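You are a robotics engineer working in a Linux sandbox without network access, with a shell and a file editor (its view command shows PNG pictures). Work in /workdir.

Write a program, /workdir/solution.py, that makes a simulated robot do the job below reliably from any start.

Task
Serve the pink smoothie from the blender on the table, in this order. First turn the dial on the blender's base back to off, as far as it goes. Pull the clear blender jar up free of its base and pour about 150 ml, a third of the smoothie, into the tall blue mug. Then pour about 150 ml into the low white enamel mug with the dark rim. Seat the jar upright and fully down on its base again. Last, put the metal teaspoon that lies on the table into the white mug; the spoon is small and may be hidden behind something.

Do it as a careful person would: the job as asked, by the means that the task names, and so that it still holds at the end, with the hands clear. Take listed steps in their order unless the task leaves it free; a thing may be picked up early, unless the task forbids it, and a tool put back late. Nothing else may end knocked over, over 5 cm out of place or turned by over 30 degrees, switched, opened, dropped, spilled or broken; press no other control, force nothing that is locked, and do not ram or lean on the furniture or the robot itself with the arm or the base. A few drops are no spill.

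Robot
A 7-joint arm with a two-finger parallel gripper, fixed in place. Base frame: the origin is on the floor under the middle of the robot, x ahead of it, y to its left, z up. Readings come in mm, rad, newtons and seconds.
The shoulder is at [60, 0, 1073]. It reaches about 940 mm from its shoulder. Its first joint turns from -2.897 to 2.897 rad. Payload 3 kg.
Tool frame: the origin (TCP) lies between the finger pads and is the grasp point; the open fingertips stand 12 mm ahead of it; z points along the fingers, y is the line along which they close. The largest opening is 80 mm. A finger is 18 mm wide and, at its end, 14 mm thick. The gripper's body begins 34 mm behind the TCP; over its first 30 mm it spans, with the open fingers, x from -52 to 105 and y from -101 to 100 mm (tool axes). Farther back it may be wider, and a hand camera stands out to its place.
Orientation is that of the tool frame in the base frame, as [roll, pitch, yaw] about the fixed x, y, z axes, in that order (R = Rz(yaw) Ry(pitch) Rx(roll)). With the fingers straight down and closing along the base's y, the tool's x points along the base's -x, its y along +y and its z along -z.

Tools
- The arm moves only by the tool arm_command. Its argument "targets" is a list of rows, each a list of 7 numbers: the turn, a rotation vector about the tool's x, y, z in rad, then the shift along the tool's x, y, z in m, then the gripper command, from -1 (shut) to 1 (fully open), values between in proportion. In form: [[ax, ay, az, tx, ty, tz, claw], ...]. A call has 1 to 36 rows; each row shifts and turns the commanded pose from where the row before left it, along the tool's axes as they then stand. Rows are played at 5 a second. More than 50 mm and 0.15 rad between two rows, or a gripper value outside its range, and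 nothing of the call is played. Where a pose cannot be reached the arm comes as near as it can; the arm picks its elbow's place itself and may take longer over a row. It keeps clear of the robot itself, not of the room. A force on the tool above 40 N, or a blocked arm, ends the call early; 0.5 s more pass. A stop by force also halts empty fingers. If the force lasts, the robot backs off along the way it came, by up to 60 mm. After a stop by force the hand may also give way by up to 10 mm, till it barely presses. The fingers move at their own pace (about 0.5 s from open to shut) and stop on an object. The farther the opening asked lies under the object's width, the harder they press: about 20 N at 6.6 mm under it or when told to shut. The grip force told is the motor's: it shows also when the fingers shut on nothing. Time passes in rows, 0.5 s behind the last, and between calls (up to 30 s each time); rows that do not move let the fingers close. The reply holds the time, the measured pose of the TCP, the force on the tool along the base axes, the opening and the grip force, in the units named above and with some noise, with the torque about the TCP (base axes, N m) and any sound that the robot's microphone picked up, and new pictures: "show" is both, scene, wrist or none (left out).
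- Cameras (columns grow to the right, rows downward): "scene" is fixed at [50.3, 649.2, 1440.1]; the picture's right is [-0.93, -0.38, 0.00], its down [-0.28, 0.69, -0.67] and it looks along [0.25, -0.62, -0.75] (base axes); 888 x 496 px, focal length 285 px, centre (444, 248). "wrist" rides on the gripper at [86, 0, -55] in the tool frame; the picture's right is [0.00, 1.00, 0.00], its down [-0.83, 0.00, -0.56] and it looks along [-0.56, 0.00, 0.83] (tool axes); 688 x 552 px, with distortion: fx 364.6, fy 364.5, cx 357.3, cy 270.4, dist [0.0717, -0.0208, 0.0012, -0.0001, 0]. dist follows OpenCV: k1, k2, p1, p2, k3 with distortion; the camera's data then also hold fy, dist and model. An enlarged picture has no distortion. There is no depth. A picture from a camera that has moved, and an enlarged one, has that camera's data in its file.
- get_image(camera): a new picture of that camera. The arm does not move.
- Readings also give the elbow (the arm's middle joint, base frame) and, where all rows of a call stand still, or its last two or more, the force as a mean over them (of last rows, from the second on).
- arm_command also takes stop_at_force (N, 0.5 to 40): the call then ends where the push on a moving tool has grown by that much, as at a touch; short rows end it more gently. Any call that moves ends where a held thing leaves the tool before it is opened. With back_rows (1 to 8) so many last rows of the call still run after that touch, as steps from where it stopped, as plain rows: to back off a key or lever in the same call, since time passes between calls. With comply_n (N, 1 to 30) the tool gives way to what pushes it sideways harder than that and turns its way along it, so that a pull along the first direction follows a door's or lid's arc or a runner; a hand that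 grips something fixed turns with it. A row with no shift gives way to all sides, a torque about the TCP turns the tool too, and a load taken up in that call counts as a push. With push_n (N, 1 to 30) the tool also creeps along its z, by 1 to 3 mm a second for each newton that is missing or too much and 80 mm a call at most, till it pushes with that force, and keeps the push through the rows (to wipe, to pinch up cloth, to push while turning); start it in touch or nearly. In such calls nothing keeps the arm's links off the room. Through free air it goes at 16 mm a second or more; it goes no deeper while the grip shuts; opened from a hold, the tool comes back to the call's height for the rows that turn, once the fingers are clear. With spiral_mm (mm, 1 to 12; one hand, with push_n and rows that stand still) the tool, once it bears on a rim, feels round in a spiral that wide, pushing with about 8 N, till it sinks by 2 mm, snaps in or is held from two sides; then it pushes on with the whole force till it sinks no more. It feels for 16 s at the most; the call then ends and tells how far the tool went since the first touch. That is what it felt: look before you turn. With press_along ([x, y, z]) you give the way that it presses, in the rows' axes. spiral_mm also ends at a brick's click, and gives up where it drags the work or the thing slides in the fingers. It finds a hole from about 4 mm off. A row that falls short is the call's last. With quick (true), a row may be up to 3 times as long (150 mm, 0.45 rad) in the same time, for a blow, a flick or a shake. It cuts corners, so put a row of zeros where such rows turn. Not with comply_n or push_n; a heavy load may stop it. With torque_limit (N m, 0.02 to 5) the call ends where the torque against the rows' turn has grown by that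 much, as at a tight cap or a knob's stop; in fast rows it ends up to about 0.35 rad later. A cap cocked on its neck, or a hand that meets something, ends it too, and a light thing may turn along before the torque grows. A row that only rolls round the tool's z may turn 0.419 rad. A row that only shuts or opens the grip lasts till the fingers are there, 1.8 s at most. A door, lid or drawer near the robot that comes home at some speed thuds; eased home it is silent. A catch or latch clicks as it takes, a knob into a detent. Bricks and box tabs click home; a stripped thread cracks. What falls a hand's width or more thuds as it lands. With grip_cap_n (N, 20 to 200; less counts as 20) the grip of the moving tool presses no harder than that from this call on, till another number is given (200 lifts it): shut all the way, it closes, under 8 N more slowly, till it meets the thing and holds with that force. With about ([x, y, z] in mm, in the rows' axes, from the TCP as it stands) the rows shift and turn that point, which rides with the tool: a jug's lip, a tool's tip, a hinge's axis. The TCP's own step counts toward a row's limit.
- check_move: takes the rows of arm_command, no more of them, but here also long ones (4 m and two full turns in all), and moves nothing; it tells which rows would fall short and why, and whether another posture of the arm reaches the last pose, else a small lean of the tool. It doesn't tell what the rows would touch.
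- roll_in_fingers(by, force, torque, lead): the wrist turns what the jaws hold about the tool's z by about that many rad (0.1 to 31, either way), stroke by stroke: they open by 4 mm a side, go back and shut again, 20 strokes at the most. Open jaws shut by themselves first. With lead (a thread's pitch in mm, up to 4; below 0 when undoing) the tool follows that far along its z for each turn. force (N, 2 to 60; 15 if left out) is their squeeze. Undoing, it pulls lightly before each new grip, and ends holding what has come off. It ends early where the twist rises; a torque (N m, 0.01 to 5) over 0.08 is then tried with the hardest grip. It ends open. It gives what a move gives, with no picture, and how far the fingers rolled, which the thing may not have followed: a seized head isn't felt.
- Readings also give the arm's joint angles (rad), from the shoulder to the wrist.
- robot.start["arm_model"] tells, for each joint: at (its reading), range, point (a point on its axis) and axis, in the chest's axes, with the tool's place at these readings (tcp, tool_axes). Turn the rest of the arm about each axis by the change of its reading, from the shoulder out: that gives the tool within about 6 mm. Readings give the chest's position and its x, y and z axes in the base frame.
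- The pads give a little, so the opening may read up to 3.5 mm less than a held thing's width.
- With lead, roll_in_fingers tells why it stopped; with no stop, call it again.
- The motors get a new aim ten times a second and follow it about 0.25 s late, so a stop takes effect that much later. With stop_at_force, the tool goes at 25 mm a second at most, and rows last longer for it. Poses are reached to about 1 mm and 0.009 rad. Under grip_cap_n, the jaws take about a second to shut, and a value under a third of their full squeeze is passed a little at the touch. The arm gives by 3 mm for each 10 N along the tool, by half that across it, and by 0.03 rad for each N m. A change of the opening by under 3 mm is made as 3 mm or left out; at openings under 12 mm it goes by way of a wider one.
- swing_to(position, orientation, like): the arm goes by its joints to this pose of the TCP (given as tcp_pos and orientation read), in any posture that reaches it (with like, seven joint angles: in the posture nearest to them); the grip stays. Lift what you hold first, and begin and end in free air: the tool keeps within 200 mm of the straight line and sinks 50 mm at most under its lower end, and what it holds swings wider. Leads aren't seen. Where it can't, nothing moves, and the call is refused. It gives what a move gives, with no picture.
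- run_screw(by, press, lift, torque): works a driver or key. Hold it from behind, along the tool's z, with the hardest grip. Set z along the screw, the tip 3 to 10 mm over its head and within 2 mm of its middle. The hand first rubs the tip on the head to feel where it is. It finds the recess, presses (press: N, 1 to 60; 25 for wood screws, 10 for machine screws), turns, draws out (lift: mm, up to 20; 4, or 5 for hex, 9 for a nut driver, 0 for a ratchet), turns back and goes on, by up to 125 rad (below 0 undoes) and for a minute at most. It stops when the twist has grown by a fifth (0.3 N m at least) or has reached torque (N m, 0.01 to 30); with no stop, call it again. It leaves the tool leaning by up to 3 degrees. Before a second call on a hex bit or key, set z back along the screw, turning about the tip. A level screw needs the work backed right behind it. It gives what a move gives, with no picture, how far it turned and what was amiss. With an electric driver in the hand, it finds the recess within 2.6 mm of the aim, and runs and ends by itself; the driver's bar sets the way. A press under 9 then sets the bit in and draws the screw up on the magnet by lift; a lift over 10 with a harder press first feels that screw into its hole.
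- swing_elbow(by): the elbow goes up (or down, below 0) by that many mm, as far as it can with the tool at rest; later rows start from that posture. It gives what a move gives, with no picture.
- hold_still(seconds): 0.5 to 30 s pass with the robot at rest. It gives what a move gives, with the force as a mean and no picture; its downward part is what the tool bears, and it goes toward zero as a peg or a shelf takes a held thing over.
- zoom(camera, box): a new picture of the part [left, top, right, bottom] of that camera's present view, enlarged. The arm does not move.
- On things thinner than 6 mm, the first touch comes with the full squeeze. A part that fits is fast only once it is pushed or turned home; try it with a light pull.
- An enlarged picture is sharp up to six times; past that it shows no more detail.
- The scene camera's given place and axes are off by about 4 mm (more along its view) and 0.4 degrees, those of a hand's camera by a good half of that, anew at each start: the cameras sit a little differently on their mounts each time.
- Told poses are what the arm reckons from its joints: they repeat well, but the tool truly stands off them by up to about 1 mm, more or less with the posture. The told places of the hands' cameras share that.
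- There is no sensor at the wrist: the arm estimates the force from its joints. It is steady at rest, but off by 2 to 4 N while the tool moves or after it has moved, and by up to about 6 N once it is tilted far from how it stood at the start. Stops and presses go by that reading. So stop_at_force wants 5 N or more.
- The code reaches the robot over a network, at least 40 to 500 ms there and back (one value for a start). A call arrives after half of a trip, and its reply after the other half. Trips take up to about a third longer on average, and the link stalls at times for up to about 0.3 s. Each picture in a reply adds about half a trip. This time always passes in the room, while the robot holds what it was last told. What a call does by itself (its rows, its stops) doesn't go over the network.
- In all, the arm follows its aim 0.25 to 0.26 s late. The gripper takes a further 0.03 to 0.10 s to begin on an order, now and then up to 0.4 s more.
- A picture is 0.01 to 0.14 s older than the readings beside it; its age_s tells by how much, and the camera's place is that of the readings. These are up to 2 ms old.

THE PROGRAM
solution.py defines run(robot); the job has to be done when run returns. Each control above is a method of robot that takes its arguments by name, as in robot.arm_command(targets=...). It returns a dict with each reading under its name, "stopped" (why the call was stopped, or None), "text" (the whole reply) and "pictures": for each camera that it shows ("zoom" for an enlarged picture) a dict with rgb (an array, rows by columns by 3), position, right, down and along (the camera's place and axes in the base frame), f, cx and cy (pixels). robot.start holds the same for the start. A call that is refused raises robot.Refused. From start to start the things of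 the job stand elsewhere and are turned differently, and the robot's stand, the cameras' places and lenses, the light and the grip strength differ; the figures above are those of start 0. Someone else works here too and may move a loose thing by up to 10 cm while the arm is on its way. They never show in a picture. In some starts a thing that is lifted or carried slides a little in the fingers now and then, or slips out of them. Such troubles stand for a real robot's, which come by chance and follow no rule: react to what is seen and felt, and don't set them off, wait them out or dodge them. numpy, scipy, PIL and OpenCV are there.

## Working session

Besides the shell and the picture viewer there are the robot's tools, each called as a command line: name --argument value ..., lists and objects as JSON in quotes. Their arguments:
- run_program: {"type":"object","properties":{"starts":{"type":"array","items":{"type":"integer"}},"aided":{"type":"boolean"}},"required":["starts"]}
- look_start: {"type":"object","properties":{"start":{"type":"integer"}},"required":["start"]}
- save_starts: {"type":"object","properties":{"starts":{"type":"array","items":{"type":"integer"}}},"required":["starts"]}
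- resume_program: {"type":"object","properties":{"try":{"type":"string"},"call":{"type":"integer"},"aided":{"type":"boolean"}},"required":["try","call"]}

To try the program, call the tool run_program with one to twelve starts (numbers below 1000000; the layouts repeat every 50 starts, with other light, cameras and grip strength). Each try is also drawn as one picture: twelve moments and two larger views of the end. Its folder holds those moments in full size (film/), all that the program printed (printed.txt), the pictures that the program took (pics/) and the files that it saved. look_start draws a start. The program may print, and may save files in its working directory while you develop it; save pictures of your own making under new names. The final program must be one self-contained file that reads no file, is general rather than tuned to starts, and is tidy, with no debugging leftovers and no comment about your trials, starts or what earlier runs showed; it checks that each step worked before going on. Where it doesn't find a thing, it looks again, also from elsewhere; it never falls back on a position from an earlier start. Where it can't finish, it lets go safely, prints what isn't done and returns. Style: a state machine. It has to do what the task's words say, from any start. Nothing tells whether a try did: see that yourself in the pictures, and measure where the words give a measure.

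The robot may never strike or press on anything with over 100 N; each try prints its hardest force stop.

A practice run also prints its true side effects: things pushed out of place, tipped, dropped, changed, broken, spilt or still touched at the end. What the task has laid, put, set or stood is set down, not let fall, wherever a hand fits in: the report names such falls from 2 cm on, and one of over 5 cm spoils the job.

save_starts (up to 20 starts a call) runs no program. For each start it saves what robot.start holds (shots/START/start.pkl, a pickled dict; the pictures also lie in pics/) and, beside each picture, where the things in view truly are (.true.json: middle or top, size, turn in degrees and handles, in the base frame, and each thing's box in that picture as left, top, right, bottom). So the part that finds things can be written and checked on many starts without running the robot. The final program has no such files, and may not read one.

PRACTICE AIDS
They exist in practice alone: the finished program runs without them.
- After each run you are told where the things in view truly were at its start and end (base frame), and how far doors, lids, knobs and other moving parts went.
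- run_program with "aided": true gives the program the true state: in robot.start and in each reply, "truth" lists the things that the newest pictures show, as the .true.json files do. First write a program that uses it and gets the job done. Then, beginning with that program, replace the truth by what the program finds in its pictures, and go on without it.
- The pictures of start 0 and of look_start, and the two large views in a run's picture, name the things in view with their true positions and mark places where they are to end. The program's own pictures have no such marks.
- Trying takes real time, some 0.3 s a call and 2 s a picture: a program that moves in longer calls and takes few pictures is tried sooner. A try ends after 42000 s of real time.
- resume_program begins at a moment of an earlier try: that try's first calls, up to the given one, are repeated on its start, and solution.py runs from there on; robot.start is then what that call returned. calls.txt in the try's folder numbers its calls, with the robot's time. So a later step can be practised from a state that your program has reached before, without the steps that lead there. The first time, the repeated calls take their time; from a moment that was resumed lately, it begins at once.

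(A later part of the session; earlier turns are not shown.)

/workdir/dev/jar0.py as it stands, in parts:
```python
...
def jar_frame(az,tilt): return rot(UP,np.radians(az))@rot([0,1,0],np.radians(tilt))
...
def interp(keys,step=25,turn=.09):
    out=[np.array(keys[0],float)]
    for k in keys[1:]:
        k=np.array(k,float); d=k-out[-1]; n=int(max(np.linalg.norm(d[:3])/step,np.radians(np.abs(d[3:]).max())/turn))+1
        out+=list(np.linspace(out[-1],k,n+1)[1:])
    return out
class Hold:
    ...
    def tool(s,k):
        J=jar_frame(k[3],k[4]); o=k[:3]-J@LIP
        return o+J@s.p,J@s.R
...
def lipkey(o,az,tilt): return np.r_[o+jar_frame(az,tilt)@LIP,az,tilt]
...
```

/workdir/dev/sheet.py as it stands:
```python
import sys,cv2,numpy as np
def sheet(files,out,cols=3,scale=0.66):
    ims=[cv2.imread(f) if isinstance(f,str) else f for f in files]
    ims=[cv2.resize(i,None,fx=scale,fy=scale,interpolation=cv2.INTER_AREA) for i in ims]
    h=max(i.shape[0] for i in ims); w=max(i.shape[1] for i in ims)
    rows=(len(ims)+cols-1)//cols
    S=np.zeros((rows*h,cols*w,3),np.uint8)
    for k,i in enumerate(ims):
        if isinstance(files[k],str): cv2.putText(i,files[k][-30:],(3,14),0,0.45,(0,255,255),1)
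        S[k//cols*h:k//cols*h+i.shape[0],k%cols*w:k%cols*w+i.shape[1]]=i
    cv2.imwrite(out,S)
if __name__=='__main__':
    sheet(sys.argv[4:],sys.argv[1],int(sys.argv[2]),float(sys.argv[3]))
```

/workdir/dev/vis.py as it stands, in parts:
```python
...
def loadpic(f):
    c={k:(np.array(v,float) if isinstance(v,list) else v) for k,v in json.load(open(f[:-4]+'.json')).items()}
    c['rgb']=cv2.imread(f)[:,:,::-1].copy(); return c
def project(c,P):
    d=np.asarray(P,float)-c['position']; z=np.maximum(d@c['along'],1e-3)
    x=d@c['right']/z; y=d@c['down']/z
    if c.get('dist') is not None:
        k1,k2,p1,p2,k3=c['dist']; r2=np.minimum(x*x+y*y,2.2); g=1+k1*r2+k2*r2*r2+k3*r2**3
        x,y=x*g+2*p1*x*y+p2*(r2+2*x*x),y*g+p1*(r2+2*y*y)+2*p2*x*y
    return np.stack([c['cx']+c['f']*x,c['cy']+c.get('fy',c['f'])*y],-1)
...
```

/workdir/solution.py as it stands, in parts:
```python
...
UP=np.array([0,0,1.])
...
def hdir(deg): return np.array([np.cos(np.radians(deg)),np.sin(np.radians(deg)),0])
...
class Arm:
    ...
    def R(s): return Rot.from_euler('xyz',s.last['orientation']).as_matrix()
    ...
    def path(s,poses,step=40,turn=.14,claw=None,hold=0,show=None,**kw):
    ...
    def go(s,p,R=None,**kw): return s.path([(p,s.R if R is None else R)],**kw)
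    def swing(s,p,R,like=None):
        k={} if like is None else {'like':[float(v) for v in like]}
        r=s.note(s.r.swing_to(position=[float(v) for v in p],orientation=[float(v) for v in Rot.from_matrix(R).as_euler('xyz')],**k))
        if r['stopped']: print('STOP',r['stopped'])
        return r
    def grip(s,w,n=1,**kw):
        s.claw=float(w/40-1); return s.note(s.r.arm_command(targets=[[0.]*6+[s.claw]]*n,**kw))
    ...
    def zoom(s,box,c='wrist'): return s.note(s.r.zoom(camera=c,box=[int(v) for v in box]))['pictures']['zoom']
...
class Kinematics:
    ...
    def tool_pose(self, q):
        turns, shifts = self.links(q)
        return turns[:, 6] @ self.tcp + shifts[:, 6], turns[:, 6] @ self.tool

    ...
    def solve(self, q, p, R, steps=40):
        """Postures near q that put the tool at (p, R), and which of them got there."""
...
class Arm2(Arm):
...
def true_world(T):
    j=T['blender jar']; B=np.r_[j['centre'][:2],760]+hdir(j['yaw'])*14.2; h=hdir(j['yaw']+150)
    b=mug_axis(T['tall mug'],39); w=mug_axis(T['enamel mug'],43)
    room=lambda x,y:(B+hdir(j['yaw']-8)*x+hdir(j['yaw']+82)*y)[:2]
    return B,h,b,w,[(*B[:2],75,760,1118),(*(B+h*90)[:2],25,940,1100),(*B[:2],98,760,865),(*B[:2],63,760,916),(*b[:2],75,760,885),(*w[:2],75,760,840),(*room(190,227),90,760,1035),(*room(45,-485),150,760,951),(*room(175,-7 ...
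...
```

View /tmp/a.jpg

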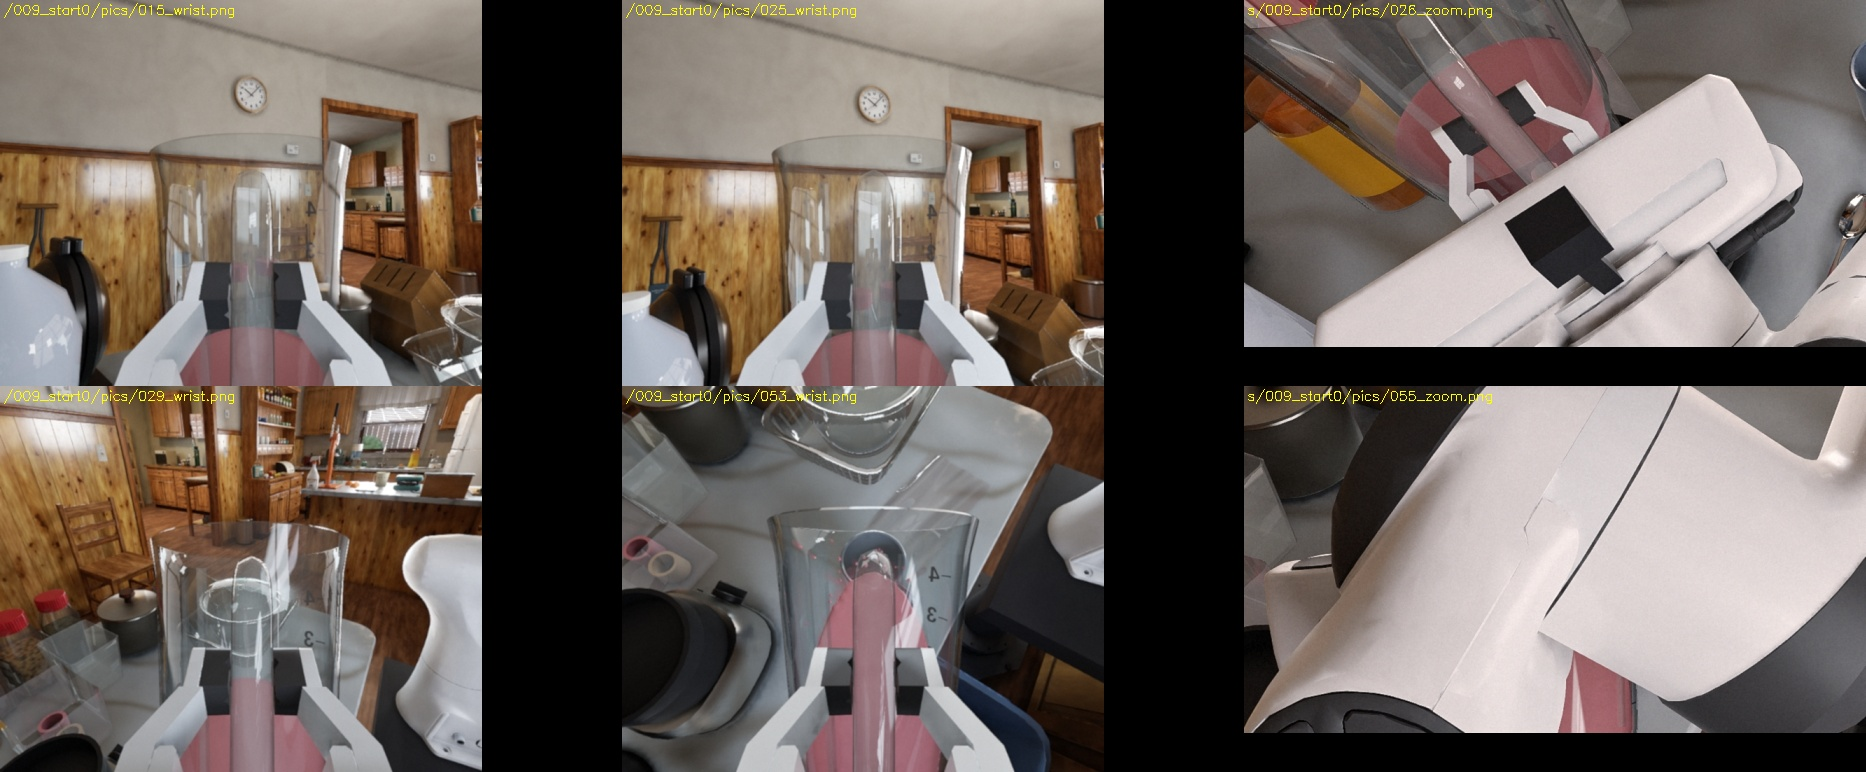

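```bash
cd /workdir
cat > dev/e7.py <<'E'
def proj(c,P):
    d=np.asarray(P,float)-c['position']; z=d@c['along']
    return np.array([c['cx']+c['f']*(d@c['right'])/z,c['cy']+c['f']*(d@c['down'])/z])
def true_jar(j,az):
    # origin (bottom centre) and tilt from the true box: centre is at (-14.2*cos.., 111.5)
    c=np.array(j['centre']); hd=np.array(j['handles'][0])
    t=np.radians(j['tilt']); J=jar_frame(az,j['tilt'])
    return hd-J@[-104,0,127]
def run(robot):
    a=Arm2(robot); B,h,b,w,a.cyl=true_world(a.truth); sc=robot.start['pictures']['scene']
    b0,piv,zg=30,22,1023
    H=Hold(b0,zg); k0=lipkey(B+UP*135,-22,0); G,R=H.tool(k0)
    q,_=a.K.solve(np.array([[1.6,0.85,-0.3,1.73,-1.6,1.9,-0.73]]),G+h*70+UP*20,R)
    for v in np.linspace(a.q,q[0],9)[[4,7]]:
        P,RR=a.K.tool_pose(v[None]); a.swing(P[0],RR[0],v)
    def jar(tag,show='wrist',rows=2):
        a.grip((a.claw+1)*40,rows,show=show); j=a.truth['blender jar']; l=a.last
        x=a.R[:,0]; z=a.R[:,2]; el=np.degrees(np.arctan2(z[2],x[2])); y=a.R[:,1]; az=np.degrees(np.arctan2(y[1],y[0]))+90
        print(tag,'t',l['clock'],'F',l['wrist_force'],'w',l['grip_width'],'tilt',j['tilt'],'rel %.1f'%(el+j['tilt']),'handle in tool',((np.array(j['handles'][0])-a.p)@a.R).round(1),'foot',j['foot_top_z'][0],'origin',(true_jar(j,az)-B).round(),[l for l in a.last['text'].split('\n')[11:] if 'chest' not in l])
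    def zs(P,n=74):
        u=proj(sc,P); a.zoom([u[0]-n,u[1]-n*.558,u[0]+n,u[1]+n*.558],'scene')
    a.go(G+h*50,R,step=15,claw=0)
    a.go(G,R,step=6,hold=2)
    a.grip(0,3); jar('shut')
    E=B+UP*135-h*48
    def pivot(t): return E+h*t*.25+jar_frame(-22,t)@(H.p-[48,0,0])
    for t in (8,16,22):
        a.go(pivot(t),R,step=2.5); jar(t)
    for dz in (5,12,25,50):
        a.go(pivot(piv)+UP*dz,R,step=2.5); jar(dz)
    H=Hold(b0+piv,zg); J=jar_frame(-22,piv); k=lipkey(a.p-J@H.p,-22,piv)
    L=b+UP*160-hdir(-60)*12
    def to(k2,**kw):
        nonlocal k
        a.path([H.tool(x) for x in interp([k,k2],**kw)[1:]],step=45); k=k2
    to(np.r_[L[:2],1150,-60,30],step=20); jar('30')
    to(np.r_[L+UP*70,-60,50],step=20); jar('50')
    to(np.r_[L,-60,62],step=12,turn=.04); jar('62')
    for t in (65,67,69,71,73):
        to(np.r_[L,-60,t],turn=.02); jar(t); jar(t,rows=15)
    to(np.r_[L,-60,62],turn=.05); jar('back')
    to(np.r_[L+UP*60+hdir(30)*110,-60,55],step=12); jar('side')
E
cat dev/{lib0,skin,kin,plan0,jar0,e7}.py > solution.py
```

```text
(no output)
```

run_program --starts '[0]' --aided true

```text
start 0: the program ran to its end; ended at 79 s after 45 calls; force stops 0; side effects: blender jar is still touched; picture: runs/010_start0/film.png
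truly, at the start (base frame, mm): blender dial middle [502.0, 413.0, 821.0], turned to 60.0 degrees (shut 0.0, open 60.0); blender jar middle [476.0, 498.0, 1006.0], turned 8.0 degrees; tall mug middle [325.0, 295.0, 823.0], turned 169.0 degrees; enamel mug middle [322.0, 652.0, 800.0], turned 88.0 degrees; coffee spoon middle [341.0, 433.0, 767.0], turned -81.0 degrees
truly, at the end (base frame, mm): blender dial middle [502.0, 413.0, 821.0], turned to 60.0 degrees (shut 0.0, open 60.0); blender jar middle [359.0, 469.0, 987.0], turned -17.0 degrees; tall mug middle [325.0, 295.0, 823.0], turned 169.0 degrees; blender seat top [490.0, 500.0, 895.0], turned 8.0 degrees; coffee spoon middle [341.0, 433.0, 767.0], turned -81.0 degrees; cordless blender middle [490.0, 500.0, 838.0], turned 8.0 degrees; blender lid middle [485.0, 710.0, 777.0], turned 0.0 degrees; white cap middle [685.0, 715.0, 1029.0], turned 20.0 degrees; napkin ring middle [639.0, 425.0, 777.0], turned 0.0 degrees; clear bag middle [665.0, 425.0, 808.0]; lid middle [765.0, 515.0, 988.0], turned 50.0 degrees; gallon jug middle [680.0, 727.0, 891.0], turned 20.0 degrees
truly, parts that move: blender dial turns from 0 (shut) to 60 (open) degrees: 60 at the start, 60 to 60 on the way, 60 at the end
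t 19 rel 47.2 handle in tool [-0.3 -0.2 -1.6] foot 881.0 origin [  2.   1. 155.] []
5 t 23.7 F [-9.7, 2.2, -8.8] w 16.0 tilt 20 rel 49.7 handle in tool [-0.3  0.  -0.9] foot 885.0 origin [  2.  -0. 159.] []
12 t 25.9 F [-8.8, 1.6, -9.6] w 16.0 tilt 20 rel 50.4 handle in tool [-0.6 -0.2 -0.8] foot 893.0 origin [  4.  -2. 167.] []
25 t 28.7 F [-2.3, -0.3, -10.6] w 16.0 tilt 18 rel 50.3 handle in tool [-0.6  0.1 -0.3] foot 912.0 origin [ 10.  -6. 183.] []
50 t 32.3 F [-4.0, 0.7, -9.6] w 16.0 tilt 20 rel 50.4 handle in tool [-0.4 -0.2 -0.3] foot 930.0 origin [  4.  -2. 204.] []
30 t 37.5 F [-3.9, 1.3, -8.1] w 16.0 tilt 28 rel 49.7 handle in tool [-1.4  0.4 -0. ] foot 946.0 origin [-237.  -54.  234.] []
50 t 41.0 F [-3.6, 0.3, -8.3] w 16.0 tilt 48 rel 50.2 handle in tool [-0.6 -0.  -0.2] foot 825.0 origin [-258.  -16.  141.] []
62 t 43.8 F [-3.0, 0.0, -6.5] w 16.0 tilt 58 rel 48.0 handle in tool [-0.9 -0.1  0.4] foot 788.0 origin [-261.   -7.  115.] []
65 t 46.0 F [-2.7, -0.4, -8.7] w 16.0 tilt 61 rel 48.2 handle in tool [-1.2  0.4  0.2] foot 797.0 origin [-263.   -6.  125.] []
65 t 49.6 F [-2.8, -0.6, -8.7] w 16.0 tilt 61 rel 48.2 handle in tool [-1.2  0.4  0.2] foot 797.0 origin [-263.   -6.  125.] []
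67 t 51.7 F [-2.4, -0.1, -9.8] w 16.0 tilt 64 rel 49.0 handle in tool [-1.5  0.2 -0.1] foot 804.0 origin [-265.   -3.  135.] []
67 t 55.3 F [-2.3, -0.1, -9.8] w 16.0 tilt 64 rel 49.0 handle in tool [-1.4  0.2  0. ] foot 804.0 origin [-265.   -3.  135.] []
69 t 57.4 F [-2.0, -0.4, -9.0] w 16.0 tilt 66 rel 49.0 handle in tool [-1.1  0.1 -0.4] foot 810.0 origin [-266.   -2.  143.] []
69 t 61.0 F [-1.9, -0.5, -9.1] w 16.0 tilt 65 rel 48.0 handle in tool [-1.1  0.1 -0.4] foot 810.0 origin [-265.   -4.  142.] []
71 t 63.0 F [-2.1, 0.2, -8.7] w 16.0 tilt 67 rel 48.0 handle in tool [-1.5  0.7  0.4] foot 816.0 origin [-264.   -4.  149.] []
71 t 66.7 F [-2.2, 0.4, -8.8] w 16.0 tilt 67 rel 48.0 handle in tool [-1.4  0.7  0.4] foot 816.0 origin [-264.   -4.  149.] []
73 t 68.7 F [-1.7, 0.9, -10.4] w 16.0 tilt 70 rel 48.9 handle in tool [-1.3  0.   0.3] foot 823.0 origin [-266.   -1.  159.] []
73 t 72.3 F [-2.0, 1.0, -10.5] w 16.0 tilt 70 rel 48.9 handle in tool [-1.3  0.   0.3] foot 823.0 origin [-266.   -1.  159.] []
back t 74.8 F [-1.6, -2.6, -7.6] w 16.0 tilt 59 rel 48.8 handle in tool [-0.8  0.1  0.7] foot 788.0 origin [-263.   -6.  115.] []
side t 78.6 F [-2.1, -0.6, -9.2] w 16.0 tilt 51 rel 48.2 handle in tool [-1.   0.4  0. ] foot 828.0 origin [-164.   41.  147.] []
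```

```bash
cd /workdir
head -4 runs/010_start0/printed.txt | cut -c1-200; tail -3 runs/010_start0/calls.txt; P=($(ls runs/010_start0/pics/*.png | grep -v 000_)); python3 dev/sheet.py /tmp/a.jpg 3 0.8 ${P[-13]} ${P[-7]} ${P[-4]} ${P[-3]} ${P[-2]} ${P[-1]}
```

```text
shut t 10.6 F [-3.5, 0.9, 0.2] w 16.0 tilt 0 rel 29.8 handle in tool [-0.4 -0.2 -1.2] foot 895.0 origin [  0.   0. 135.] []
8 t 14.4 F [-2.8, 0.6, -5.1] w 16.0 tilt 7 rel 36.7 handle in tool [-0.1 -0.1 -1.6] foot 889.0 origin [  0.   0. 141.] []
16 t 18.2 F [-2.4, 1.5, -6.0] w 16.0 tilt 15 rel 44.6 handle in tool [ 0.1 -0.3 -1.9] foot 882.0 origin [ -1.   1. 149.] []
22 t 21.5 F [-10.2, 2.3, -6.8] w 16.0 tilt 19 rel 47.2 handle in tool [-0.3 -0.2 -1.6] foot 881.0 origin [  2.   1. 155.] []
43 74.8 s arm_command
44 77.6 s arm_command
45 78.6 s arm_command
```

View /tmp/a.jpg

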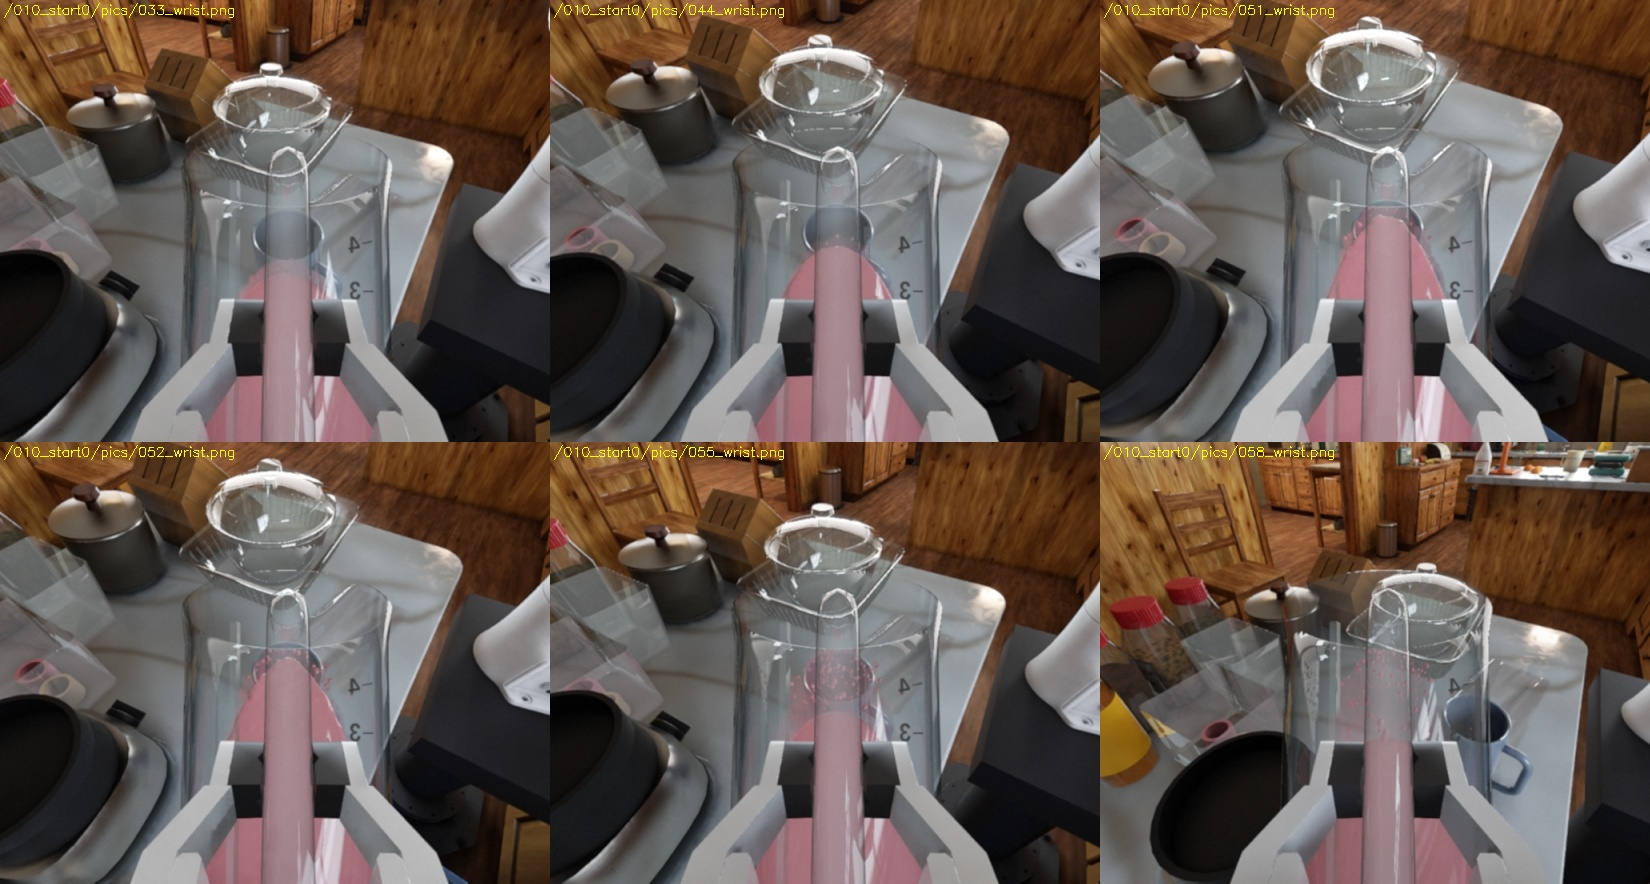

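```bash
cd /workdir; python3 - <<'E'
s=open('dev/e7.py').read()
head=s[:s.index('def run(robot)')]
jar=s[s.index('    def jar(tag'):s.index('    def zs(')]
open('dev/e8.py','w').write(head+'''def run(robot):
    import os; print(os.getcwd(),os.listdir('.')[:20],os.path.exists('/workdir/shots'),list(robot.start))
    a=Arm(robot); a.claw=-1.; B=np.array([490,500,760.]); b=np.array([325,295,760.])-hdir(169)*19.5
'''+jar+'''
    H=Hold(48.5,1023); k=lipkey(a.p-jar_frame(-60,69.5)@H.p,-60,69.5); print('lip off',k[:3]-b)
    L=b+UP*150-hdir(-60)*12
    def to(k2,**kw):
        nonlocal k
        a.path([H.tool(x) for x in interp([k,k2],**kw)[1:]],step=45); k=k2
    for t in (71,73,75,77):
        to(np.r_[L,-60,t],turn=.02,step=5); jar(t)
        print([robot.hold_still(seconds=1.5)['wrist_force'][2] for i in range(5)]); jar(t)
    to(np.r_[L,-60,64],turn=.05); jar('back')
    to(np.r_[L+UP*50+hdir(30)*150+hdir(-60)*70,-60,62],step=12); jar('side')
    u=proj(a.last['pictures']['wrist'],b+UP*110); a.zoom([u[0]-75,u[1]-60,u[0]+75,u[1]+60])
''')
E
cat dev/{lib0,skin,kin,plan0,jar0,e8}.py > solution.py; sed -n 39,43p runs/010_start0/calls.txt
```

```text
39 67.7 s arm_command
40 68.7 s arm_command
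41 72.3 s arm_command
42 73.8 s arm_command
43 74.8 s arm_command
```

resume_program --try "010_start0" --call 41 --aided true

```text
start 0: the program ran to its end; ended at 134 s after 37 calls; force stops 0; side effects: blender jar is still touched; picture: runs/011_start0/film.png
truly, at the start (base frame, mm): blender dial middle [502.0, 413.0, 821.0], turned to 60.0 degrees (shut 0.0, open 60.0); blender jar middle [476.0, 498.0, 1006.0], turned 8.0 degrees; tall mug middle [325.0, 295.0, 823.0], turned 169.0 degrees; enamel mug middle [322.0, 652.0, 800.0], turned 88.0 degrees; coffee spoon middle [341.0, 433.0, 767.0], turned -81.0 degrees
truly, at the end (base frame, mm): blender jar middle [402.0, 423.0, 984.0], turned -33.0 degrees; tall mug middle [325.0, 295.0, 823.0], turned 169.0 degrees; enamel mug middle [322.0, 652.0, 800.0], turned 88.0 degrees; cordless blender middle [490.0, 500.0, 838.0], turned 8.0 degrees; lid middle [765.0, 515.0, 988.0], turned 50.0 degrees; clear bag middle [665.0, 425.0, 808.0]; napkin ring middle [639.0, 425.0, 777.0], turned 0.0 degrees; white cap middle [685.0, 715.0, 1029.0], turned 20.0 degrees; blender lid middle [485.0, 710.0, 777.0], turned 0.0 degrees; napkin ring middle [691.0, 425.0, 777.0], turned 0.0 degrees; vinegar bottle middle [765.0, 515.0, 876.0], turned 50.0 degrees; gallon jug middle [680.0, 727.0, 891.0], turned 20.0 degrees; clear food tub middle [753.0, 322.0, 820.0], turned 0.0 degrees
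truly, parts that move: blender dial turns from 0 (shut) to 60 (open) degrees: 60 at the start, 60 to 60 on the way, 60 at the end
/workdir/runs/011_start0 ['.link', 'solution.py', 'printed.txt', 'pics'] True ['stopped', 'text', 'clock', 'tcp_pos', 'orientation', 'wrist_force', 'mean force', 'ft_torque', 'grip_width', 'finger_force', 'joint angles', 'elbow', "joints allow a turn about the tool's z of", 'chest position', 'chest axes', 'truth', 'pictures', 'arm_model']
lip off [ -2.06476132   3.37121549 169.45702796]
71 t 75.0 F [-0.8, -3.1, -7.5] w 16.0 tilt 71 rel 48.6 handle in tool [-0.8 -0.1  0.3] foot 809.0 origin [-270.    4.  145.] []
[-7.4, -7.3, -7.2, -7.4, -7.0]
71 t 86.4 F [-0.7, -2.8, -7.2] w 16.0 tilt 71 rel 48.6 handle in tool [-0.8 -0.1  0.3] foot 809.0 origin [-270.    4.  145.] []
73 t 88.5 F [-1.8, 1.8, -10.0] w 16.0 tilt 73 rel 48.5 handle in tool [-0.4  0.4  0.7] foot 816.0 origin [-268.    4.  153.] []
[-9.8, -9.6, -9.5, -9.4, -9.4]
73 t 99.9 F [-2.1, 1.6, -9.5] w 16.0 tilt 73 rel 48.5 handle in tool [-0.8 -0.1  0. ] foot 816.0 origin [-268.    5.  153.] []
75 t 102.1 F [-2.2, -0.3, -7.8] w 16.0 tilt 75 rel 48.6 handle in tool [-1.3  0.9  0.7] foot 824.0 origin [-270.    4.  162.] []
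[-7.7, -7.5, -7.6, -7.6, -7.4]
75 t 113.5 F [-2.1, -0.2, -7.5] w 16.0 tilt 75 rel 48.6 handle in tool [-1.3  0.9  0.7] foot 824.0 origin [-270.    4.  162.] []
77 t 115.5 F [-1.9, 1.5, -6.3] w 16.0 tilt 77 rel 48.4 handle in tool [-1.3  0.1  0.1] foot 830.0 origin [-269.    4.  169.] []
[-6.0, -6.0, -5.9, -5.8, -5.8]
77 t 127.0 F [-1.9, 1.6, -6.0] w 16.0 tilt 77 rel 48.4 handle in tool [-1.4 -0.   0.2] foot 830.0 origin [-269.    4.  169.] []
back t 129.6 F [-2.7, 1.9, -6.1] w 16.0 tilt 64 rel 48.2 handle in tool [-0.8  0.5  0.1] foot 785.0 origin [-268.    2.  117.] []
side t 134.2 F [-4.4, 0.5, -4.2] w 16.0 tilt 64 rel 50.3 handle in tool [-3.4  0.7  2.2] foot 843.0 origin [-105.   19.  158.] []
```

```bash
cd /workdir; P=($(ls runs/011_start0/pics/*.png | grep -v 000_)); python3 dev/sheet.py /tmp/a.jpg 3 0.8 ${P[-9]} ${P[-8]} ${P[-7]} ${P[-4]} ${P[-2]} ${P[-1]}
```

```text
(no output)
```

View /tmp/a.jpg

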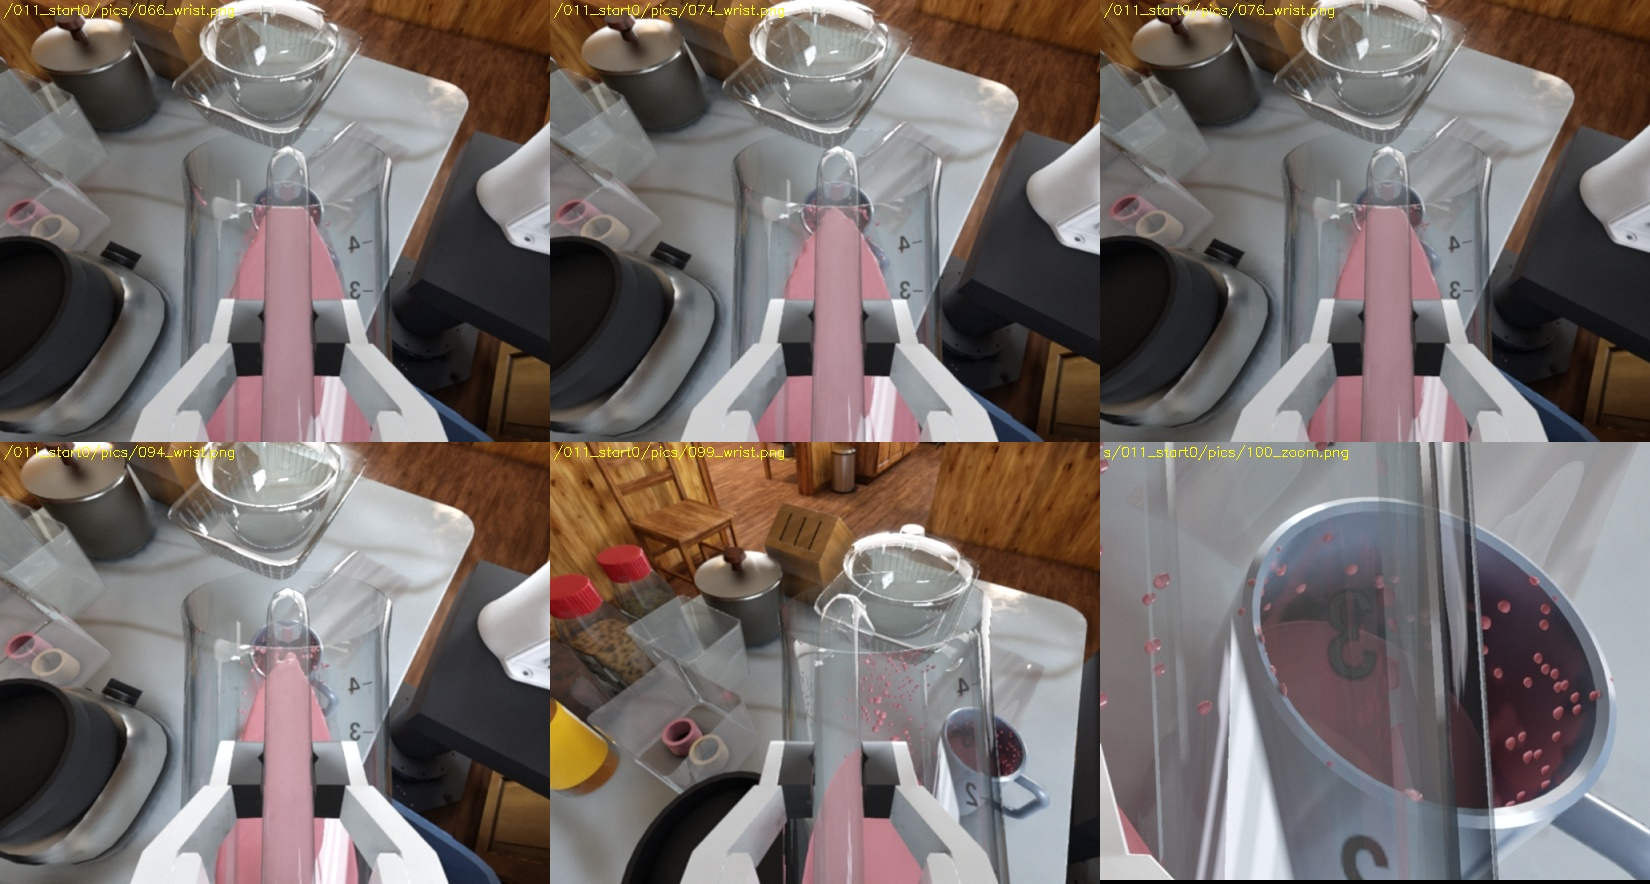

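```bash
cd /workdir
ls -l --time-style=full-iso runs/011_start0/{solution.py,printed.txt,film.png} runs/010_start0/{solution.py,printed.txt,film.png} runs/011_start0/pics/{066_wrist,100_zoom}.png | cut -c24-; mkdir -p keep; cp -r runs/010_start0/pics keep/010; cp -r runs/011_start0/pics keep/011
cat > /tmp/a.py <<'E'
import sys; sys.path.insert(0,'/workdir/dev')
from vis import *
c=loadpic('keep/011/100_zoom.png'); b=np.array([325,295,760.])-hdir(169)*19.5
im=np.clip(c['rgb'][:,:,::-1]*1.5,0,255).astype(np.uint8).copy()
A=np.array([hdir(a) for a in range(0,360,6)])
for r,z,col in ((39,125,(0,255,0)),(35,125,(0,255,0)),(33,50,(0,255,255)),(33,60,(255,255,0))):
    for p in project(c,b+A*r+UP*z): cv2.circle(im,(int(p[0]),int(p[1])),1,col,-1)
c=loadpic('keep/010/'+sorted(f for f in __import__('os').listdir('keep/010') if f.endswith('png'))[0]); 
cv2.imwrite('/tmp/a.jpg',im)
E
python3 /tmp/a.py
```

```text
t 1782566 1970-01-01 00:00:00.000000000 +0000 runs/010_start0/film.png
t    2911 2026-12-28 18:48:54.832636277 +0000 runs/010_start0/printed.txt
t   13009 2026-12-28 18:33:19.698825594 +0000 runs/010_start0/solution.py
t 1762047 1970-01-01 00:00:00.000000000 +0000 runs/011_start0/film.png
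t  491895 1970-01-01 00:00:00.000000000 +0000 runs/011_start0/pics/066_wrist.png
t  447335 1970-01-01 00:00:00.000000000 +0000 runs/011_start0/pics/100_zoom.png
t    1799 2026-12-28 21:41:35.561131585 +0000 runs/011_start0/printed.txt
t   12487 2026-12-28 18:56:31.652658116 +0000 runs/011_start0/solution.py
```

View /tmp/a.jpg

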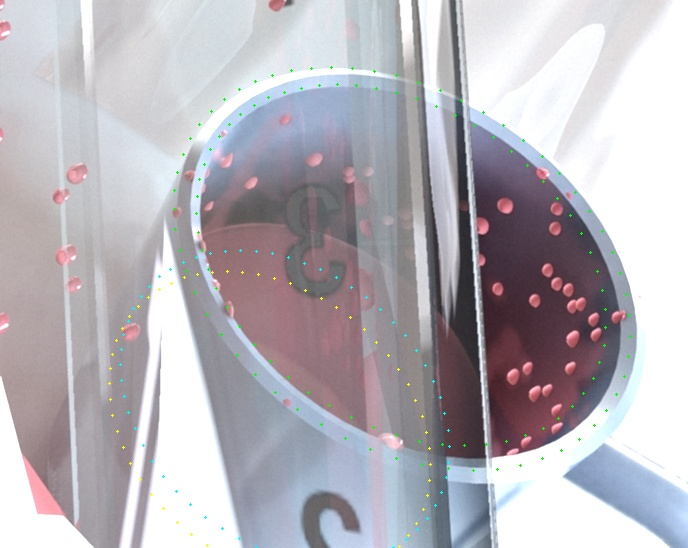

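```bash
cd /workdir; ls -la; ls dev runs keep
```

```text
total 52
drwxr-xr-x  8 agent agent  4096 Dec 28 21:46 .
drwxr-xr-x 22 root  root   4096 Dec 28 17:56 ..
drwxr-xr-x  2 agent agent  4096 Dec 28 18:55 dev
drwxr-xr-x  4 agent agent  4096 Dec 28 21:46 keep
drwxr-xr-x  2 agent agent  4096 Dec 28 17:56 pics
drwxr-xr-x 11 agent agent  4096 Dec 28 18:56 runs
drwxr-xr-x 38 agent agent  4096 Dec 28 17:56 shots
-rw-r--r--  1 agent agent 12487 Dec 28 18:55 solution.py
drwxr-xr-x  3 agent agent  4096 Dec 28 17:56 start0
dev:
data.py
e1.py
e2.py
e3.py
e4.py
e5.py
e6.py
e7.py
e8.py
jar0.py
kin.py
lib0.py
plan0.py
sheet.py
skin.py
vis.py

keep:
010
011

runs:
003_start0
004_start0
005_start0
006_start0
007_start0
008_start0
009_start0
010_start0
011_start0
```

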